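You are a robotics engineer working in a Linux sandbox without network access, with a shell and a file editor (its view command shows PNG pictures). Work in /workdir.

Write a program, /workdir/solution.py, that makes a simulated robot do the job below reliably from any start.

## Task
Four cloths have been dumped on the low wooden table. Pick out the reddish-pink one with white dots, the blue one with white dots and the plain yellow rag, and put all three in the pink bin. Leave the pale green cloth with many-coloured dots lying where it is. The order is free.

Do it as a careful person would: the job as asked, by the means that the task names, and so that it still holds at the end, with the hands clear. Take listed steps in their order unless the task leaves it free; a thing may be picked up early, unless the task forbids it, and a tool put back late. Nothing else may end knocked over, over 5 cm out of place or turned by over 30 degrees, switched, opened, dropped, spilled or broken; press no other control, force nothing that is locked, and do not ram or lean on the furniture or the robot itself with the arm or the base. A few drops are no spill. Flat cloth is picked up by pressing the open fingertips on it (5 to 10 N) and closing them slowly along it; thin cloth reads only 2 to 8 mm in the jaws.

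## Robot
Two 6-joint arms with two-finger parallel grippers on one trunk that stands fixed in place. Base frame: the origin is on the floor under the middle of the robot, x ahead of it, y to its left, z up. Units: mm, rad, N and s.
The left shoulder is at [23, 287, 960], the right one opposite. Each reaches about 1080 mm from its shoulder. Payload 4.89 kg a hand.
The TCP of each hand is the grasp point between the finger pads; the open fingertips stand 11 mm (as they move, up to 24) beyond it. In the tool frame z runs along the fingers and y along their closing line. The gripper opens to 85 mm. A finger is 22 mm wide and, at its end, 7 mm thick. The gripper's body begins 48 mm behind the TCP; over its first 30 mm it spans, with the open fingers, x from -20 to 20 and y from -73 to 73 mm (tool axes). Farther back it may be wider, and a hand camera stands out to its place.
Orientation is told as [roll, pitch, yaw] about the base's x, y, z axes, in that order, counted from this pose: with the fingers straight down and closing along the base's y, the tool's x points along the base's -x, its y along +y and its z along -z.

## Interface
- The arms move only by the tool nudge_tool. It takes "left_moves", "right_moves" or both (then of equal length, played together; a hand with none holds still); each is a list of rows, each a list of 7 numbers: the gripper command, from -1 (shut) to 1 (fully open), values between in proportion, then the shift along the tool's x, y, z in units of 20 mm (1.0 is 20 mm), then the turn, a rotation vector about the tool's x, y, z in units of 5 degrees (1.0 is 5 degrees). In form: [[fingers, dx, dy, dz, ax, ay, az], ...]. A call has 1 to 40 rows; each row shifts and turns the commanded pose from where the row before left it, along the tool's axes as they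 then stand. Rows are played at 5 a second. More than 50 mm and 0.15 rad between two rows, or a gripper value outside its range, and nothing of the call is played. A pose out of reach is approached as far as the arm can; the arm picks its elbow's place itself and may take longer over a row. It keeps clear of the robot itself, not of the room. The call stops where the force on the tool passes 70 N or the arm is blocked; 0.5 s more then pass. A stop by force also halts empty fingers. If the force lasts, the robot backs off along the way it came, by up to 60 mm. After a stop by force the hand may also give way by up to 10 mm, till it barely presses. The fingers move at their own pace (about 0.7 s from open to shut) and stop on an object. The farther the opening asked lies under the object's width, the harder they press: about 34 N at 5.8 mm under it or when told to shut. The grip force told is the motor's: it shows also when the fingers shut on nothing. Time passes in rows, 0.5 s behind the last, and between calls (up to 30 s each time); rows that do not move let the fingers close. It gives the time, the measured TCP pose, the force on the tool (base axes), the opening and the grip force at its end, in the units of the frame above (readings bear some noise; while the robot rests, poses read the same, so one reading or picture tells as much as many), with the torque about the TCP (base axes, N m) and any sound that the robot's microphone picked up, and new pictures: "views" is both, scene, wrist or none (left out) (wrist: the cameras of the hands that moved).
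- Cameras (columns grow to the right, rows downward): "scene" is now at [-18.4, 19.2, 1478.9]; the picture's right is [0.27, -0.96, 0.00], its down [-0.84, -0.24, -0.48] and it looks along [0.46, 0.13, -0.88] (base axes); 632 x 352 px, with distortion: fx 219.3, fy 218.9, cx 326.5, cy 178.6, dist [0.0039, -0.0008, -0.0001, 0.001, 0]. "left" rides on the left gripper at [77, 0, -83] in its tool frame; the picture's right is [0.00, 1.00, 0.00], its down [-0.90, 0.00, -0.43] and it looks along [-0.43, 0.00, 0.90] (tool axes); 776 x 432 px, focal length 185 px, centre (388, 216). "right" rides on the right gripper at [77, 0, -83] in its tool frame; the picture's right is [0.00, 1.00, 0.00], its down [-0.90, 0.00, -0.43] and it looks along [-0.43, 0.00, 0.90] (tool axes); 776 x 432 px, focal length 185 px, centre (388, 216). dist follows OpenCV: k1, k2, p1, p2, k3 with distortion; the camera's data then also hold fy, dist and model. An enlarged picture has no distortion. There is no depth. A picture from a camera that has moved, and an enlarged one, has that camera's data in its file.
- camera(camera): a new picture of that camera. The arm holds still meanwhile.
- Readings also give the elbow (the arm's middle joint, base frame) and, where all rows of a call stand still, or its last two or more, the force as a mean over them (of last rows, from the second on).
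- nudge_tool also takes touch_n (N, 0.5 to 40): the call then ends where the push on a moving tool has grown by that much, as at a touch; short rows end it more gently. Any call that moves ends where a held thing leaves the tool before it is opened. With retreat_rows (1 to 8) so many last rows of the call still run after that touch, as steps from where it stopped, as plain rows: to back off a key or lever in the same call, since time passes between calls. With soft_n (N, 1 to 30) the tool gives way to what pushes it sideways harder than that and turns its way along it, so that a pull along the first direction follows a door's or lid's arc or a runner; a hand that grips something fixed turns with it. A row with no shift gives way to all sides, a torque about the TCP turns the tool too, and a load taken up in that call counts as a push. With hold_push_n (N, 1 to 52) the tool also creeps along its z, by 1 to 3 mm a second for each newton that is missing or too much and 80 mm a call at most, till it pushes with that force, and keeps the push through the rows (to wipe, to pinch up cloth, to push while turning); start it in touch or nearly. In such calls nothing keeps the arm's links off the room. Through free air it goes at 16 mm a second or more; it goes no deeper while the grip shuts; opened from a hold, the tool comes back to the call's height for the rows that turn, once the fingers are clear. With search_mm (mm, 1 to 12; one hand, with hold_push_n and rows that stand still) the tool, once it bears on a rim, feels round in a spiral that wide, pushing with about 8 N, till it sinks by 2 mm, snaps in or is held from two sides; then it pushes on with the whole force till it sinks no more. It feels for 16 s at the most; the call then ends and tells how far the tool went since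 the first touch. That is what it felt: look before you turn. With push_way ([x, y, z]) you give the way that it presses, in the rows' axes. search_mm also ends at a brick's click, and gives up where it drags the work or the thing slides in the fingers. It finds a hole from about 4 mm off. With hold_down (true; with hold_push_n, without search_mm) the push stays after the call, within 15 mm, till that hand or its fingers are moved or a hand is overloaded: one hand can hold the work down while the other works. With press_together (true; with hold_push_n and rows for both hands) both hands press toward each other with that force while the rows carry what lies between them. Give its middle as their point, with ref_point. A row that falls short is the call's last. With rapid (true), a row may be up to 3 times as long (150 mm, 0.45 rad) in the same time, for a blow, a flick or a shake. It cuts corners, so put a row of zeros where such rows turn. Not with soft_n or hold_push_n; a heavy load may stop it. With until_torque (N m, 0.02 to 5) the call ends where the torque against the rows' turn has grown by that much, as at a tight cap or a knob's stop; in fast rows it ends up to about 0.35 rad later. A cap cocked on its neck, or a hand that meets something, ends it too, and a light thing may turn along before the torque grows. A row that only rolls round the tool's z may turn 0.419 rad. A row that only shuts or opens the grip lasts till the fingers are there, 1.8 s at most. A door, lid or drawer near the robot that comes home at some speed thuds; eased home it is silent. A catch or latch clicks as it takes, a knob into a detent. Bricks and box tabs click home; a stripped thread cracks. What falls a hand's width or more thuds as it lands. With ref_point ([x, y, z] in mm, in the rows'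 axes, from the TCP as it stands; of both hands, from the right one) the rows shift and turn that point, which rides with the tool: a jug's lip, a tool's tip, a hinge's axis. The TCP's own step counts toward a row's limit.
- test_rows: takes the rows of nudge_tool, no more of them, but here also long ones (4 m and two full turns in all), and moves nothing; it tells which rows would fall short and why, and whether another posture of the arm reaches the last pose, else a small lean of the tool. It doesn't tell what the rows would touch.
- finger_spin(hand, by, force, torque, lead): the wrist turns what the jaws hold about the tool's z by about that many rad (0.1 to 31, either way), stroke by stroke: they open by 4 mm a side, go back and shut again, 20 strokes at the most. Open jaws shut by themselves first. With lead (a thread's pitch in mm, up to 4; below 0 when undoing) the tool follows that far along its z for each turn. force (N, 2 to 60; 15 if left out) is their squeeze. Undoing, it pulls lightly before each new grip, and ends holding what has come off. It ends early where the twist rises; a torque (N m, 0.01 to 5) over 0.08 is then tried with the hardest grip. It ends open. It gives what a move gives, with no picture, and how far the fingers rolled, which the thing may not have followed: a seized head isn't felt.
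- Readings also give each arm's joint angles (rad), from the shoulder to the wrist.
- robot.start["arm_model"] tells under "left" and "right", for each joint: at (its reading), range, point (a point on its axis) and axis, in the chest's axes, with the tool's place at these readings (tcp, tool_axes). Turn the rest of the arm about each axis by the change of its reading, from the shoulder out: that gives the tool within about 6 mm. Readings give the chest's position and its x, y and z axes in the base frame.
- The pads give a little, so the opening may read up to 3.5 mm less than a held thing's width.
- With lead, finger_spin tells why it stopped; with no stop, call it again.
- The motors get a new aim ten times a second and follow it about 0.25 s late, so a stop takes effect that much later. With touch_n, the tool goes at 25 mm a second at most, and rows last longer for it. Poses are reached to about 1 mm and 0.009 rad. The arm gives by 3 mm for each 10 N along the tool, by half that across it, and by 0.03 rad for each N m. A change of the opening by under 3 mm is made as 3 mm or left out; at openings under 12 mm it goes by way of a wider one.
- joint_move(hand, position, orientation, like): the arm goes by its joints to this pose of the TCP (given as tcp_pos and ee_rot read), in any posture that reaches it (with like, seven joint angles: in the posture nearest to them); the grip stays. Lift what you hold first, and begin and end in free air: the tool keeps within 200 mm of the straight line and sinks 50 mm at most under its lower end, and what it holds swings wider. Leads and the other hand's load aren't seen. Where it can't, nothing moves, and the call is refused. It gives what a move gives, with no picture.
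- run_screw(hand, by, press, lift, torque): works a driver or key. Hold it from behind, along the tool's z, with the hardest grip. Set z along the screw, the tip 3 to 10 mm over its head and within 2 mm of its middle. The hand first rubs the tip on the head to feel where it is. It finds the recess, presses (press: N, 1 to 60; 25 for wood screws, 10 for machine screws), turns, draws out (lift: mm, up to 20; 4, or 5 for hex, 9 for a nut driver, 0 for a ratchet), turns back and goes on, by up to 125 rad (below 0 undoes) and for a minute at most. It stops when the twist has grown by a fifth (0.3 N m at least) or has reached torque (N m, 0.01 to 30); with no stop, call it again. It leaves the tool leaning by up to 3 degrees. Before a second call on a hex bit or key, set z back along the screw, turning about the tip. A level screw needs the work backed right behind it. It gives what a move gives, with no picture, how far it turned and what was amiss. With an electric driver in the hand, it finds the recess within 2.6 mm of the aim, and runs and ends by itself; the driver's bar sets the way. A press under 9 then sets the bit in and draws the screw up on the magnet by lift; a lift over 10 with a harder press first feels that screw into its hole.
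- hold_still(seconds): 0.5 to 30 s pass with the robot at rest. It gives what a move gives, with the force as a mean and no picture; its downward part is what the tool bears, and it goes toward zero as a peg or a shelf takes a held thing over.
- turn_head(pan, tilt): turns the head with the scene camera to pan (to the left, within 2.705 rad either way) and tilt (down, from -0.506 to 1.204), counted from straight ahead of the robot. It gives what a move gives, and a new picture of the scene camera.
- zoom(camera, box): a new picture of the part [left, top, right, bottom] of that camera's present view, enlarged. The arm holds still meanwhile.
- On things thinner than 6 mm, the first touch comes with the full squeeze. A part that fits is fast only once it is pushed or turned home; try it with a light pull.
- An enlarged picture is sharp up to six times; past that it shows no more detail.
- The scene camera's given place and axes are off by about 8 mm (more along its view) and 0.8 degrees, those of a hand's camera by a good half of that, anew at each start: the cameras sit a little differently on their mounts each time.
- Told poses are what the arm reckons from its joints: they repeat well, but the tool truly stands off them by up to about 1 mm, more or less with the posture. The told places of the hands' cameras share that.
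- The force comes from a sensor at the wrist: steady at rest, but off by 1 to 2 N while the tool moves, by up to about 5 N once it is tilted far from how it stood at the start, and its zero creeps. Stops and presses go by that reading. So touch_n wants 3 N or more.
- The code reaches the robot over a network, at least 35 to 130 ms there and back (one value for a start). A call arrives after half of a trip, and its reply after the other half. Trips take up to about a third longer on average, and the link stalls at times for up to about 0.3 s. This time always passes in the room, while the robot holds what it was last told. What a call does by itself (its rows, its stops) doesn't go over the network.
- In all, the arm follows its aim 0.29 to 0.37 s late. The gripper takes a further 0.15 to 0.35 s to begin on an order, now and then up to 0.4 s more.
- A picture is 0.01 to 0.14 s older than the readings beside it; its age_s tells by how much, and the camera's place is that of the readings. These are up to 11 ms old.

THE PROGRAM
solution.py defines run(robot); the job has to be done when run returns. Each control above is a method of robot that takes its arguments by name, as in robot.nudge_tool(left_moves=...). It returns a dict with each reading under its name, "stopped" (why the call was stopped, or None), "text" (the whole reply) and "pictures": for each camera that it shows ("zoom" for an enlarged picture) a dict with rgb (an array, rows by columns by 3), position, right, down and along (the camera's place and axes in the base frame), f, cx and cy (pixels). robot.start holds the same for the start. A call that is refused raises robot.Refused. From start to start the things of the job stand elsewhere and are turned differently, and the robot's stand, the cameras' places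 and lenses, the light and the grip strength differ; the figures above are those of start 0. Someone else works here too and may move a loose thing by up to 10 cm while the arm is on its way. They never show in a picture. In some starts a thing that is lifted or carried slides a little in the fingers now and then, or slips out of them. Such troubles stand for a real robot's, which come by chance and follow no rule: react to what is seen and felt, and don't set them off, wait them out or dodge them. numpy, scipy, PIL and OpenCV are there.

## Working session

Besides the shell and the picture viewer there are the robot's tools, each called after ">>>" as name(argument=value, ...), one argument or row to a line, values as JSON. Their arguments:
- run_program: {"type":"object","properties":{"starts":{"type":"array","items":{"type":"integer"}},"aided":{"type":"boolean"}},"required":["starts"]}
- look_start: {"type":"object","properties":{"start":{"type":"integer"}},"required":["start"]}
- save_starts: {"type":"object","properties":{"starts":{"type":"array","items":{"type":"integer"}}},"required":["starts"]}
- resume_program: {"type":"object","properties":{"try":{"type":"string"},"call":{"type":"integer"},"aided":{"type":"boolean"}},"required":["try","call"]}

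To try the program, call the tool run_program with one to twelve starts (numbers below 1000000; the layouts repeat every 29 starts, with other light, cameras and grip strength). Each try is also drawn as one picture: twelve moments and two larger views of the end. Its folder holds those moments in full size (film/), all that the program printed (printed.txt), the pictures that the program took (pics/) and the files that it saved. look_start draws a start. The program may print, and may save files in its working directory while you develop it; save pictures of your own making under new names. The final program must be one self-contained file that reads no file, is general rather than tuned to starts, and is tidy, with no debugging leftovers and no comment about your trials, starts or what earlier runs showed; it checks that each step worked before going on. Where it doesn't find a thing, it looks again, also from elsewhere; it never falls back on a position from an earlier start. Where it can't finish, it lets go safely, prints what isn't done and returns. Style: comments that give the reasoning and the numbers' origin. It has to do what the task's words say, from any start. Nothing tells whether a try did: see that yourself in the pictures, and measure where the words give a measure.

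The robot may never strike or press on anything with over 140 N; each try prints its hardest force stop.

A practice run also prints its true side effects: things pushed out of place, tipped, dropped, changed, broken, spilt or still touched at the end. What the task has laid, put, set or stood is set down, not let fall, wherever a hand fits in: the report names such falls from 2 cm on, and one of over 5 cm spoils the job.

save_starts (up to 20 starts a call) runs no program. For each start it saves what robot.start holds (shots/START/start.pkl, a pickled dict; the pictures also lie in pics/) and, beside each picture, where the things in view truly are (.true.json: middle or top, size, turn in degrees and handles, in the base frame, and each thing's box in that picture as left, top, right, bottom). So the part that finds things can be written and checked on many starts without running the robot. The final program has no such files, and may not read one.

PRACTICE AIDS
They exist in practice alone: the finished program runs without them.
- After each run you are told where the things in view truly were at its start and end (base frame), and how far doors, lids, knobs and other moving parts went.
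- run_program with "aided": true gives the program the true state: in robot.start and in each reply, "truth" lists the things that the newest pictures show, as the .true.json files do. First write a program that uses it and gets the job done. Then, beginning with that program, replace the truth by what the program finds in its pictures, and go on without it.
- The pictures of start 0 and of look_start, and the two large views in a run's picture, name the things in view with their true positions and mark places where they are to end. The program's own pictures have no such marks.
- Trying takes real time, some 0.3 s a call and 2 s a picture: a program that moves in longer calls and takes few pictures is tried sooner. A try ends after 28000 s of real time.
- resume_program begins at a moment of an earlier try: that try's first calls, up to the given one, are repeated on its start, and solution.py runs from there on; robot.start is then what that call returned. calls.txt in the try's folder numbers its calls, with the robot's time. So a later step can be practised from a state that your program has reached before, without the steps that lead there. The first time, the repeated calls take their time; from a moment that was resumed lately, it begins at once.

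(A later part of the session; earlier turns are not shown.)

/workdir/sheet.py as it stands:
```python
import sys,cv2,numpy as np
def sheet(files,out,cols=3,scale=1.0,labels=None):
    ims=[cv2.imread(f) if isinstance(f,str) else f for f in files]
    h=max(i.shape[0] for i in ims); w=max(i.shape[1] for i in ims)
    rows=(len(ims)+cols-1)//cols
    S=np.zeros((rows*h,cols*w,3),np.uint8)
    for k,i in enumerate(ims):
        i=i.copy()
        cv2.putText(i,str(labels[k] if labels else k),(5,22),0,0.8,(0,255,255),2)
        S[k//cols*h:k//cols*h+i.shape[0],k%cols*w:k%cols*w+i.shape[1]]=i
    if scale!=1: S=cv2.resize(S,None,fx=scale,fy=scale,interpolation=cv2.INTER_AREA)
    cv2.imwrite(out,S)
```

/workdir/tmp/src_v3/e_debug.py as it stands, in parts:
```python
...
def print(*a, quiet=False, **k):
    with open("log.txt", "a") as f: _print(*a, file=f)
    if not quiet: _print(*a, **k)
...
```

View /workdir/v/a.jpg

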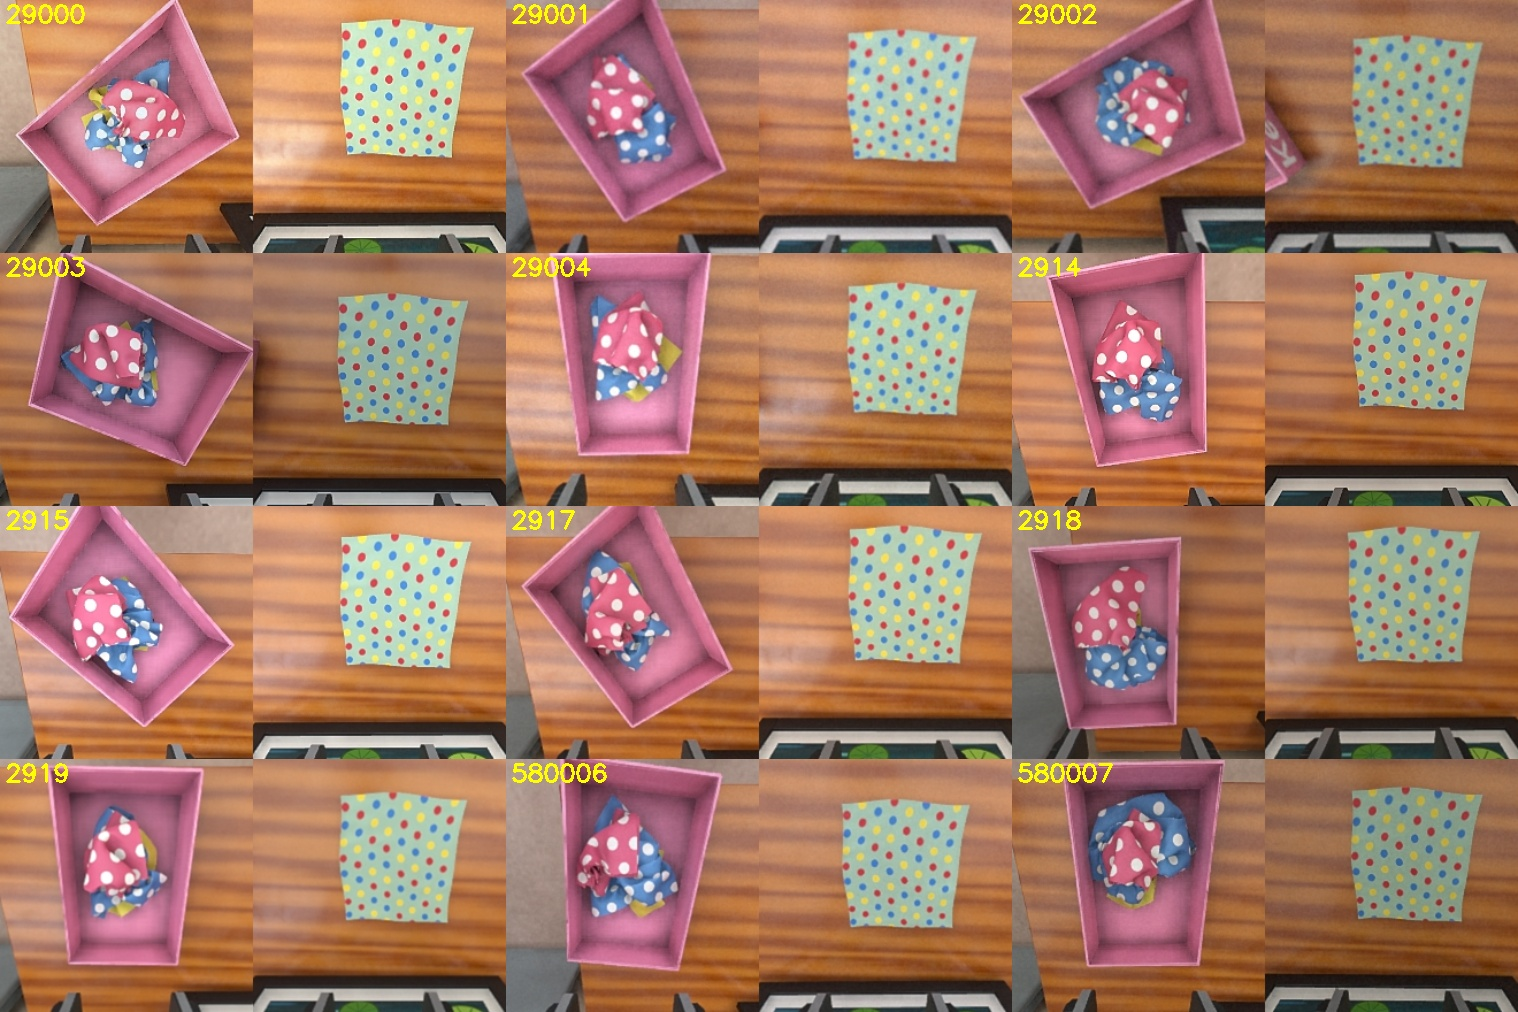

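```bash
cd /workdir && cat ends.py; ls; ls -d */023* 2>/dev/null; grep -n "open(\|imwrite\|truth\|pickle" solution.py
```

```text
# last view over the bin and last view of the green cloth, for each try of a run
import glob,sys,cv2
from sheet import sheet
ims=[];lab=[]
for r in sorted(glob.glob(f'runs/{sys.argv[1]}_*')):
    fs=sorted(glob.glob(r+'/pics/*left.png'))
    a,b=[cv2.imread(f)[40:260,278:498] for f in fs[-2:]]
    ims.append(cv2.resize(cv2.hconcat([a,b]),None,fx=1.15,fy=1.15)); lab.append(r.split('start')[1])
sheet(ims,'v/a.jpg',3,1.0,lab)
build.sh
col.py
dev.py
ed.py
ends.py
exp.sh
gm.py
lib0.py
log.txt
pics
pics.py
runs
sheet.py
shots
solution.py
src
start0
t1.py
t10.py
t11.py
t12.py
t13.py
t14.py
t15.py
t16.py
t17.py
t18.py
t19.py
t2.py
t3.py
t4.py
t5.py
t6.py
t7.py
t8.py
t9.py
tmp
v
runs/023_start29000
runs/023_start29001
runs/023_start29002
runs/023_start29003
runs/023_start29004
runs/023_start2914
runs/023_start2915
runs/023_start2917
runs/023_start2918
runs/023_start2919
runs/023_start580006
runs/023_start580007
```

```bash
cd /workdir && python3 - <<'E'
import glob,cv2,os
from sheet import sheet
ims=[];lab=[]
for s in ('2914','2918'):
    for f in sorted(glob.glob(f'runs/023_start{s}/pics/*left.png')):
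        ims.append(cv2.imread(f)[20:300,248:528]); lab.append(s+' '+os.path.basename(f)[:3])
print(len(ims))
sheet(ims,'v/b.jpg',8,0.7,lab)
E
cat runs/023_start2918/printed.txt | tail -20
```

```text
80
Done: the three cloths are in the bin.
```

View /workdir/v/b.jpg

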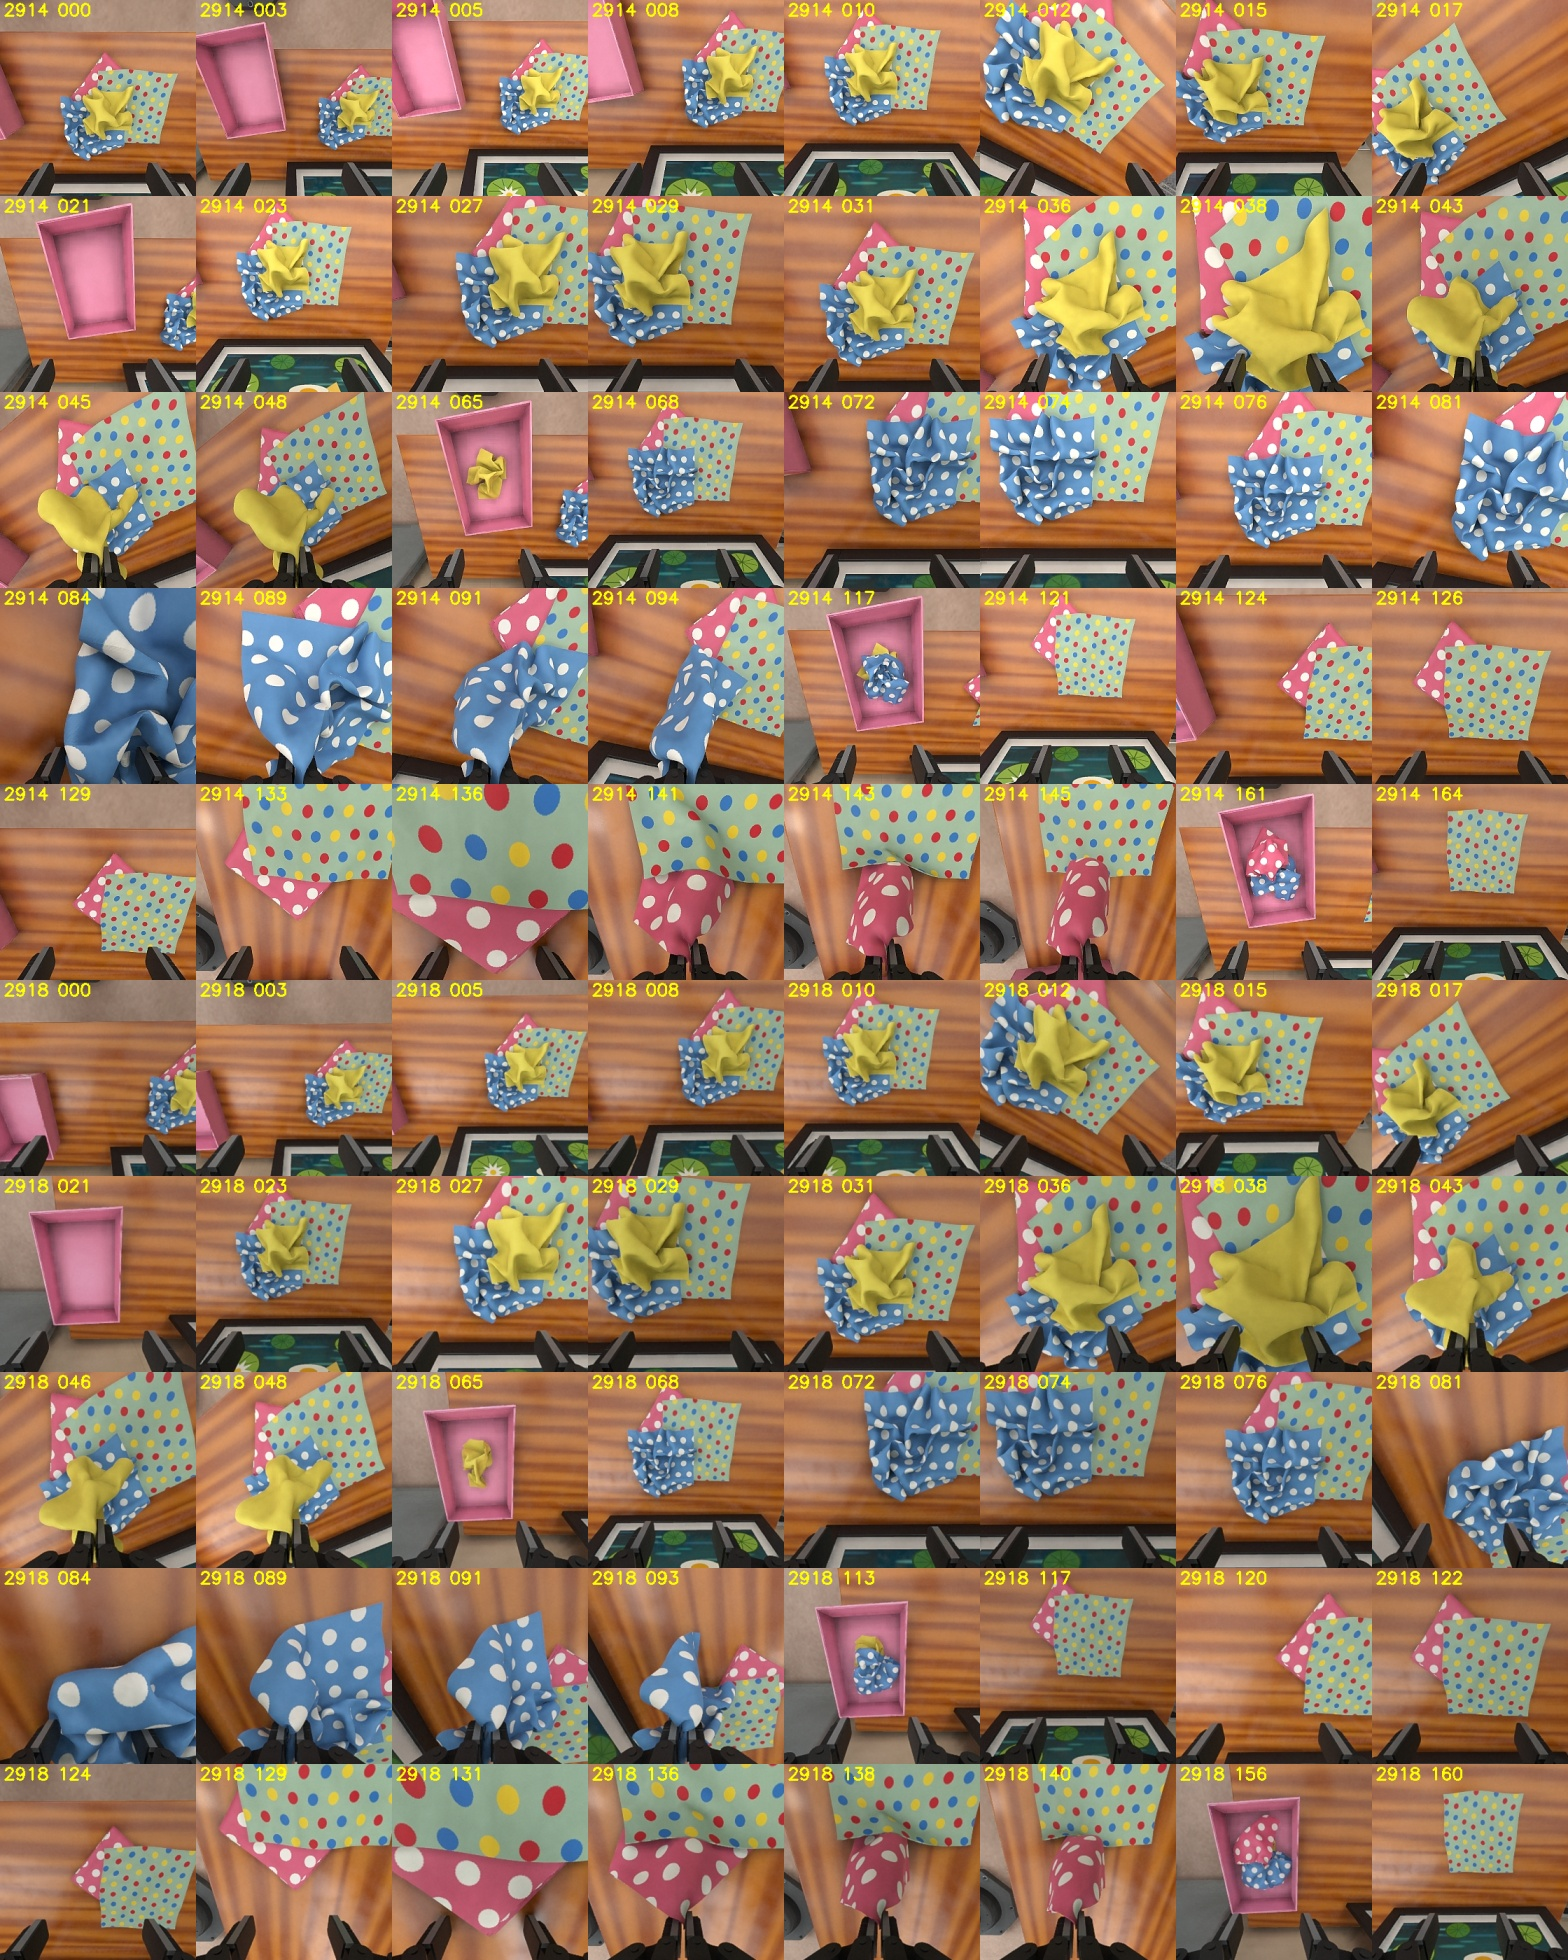

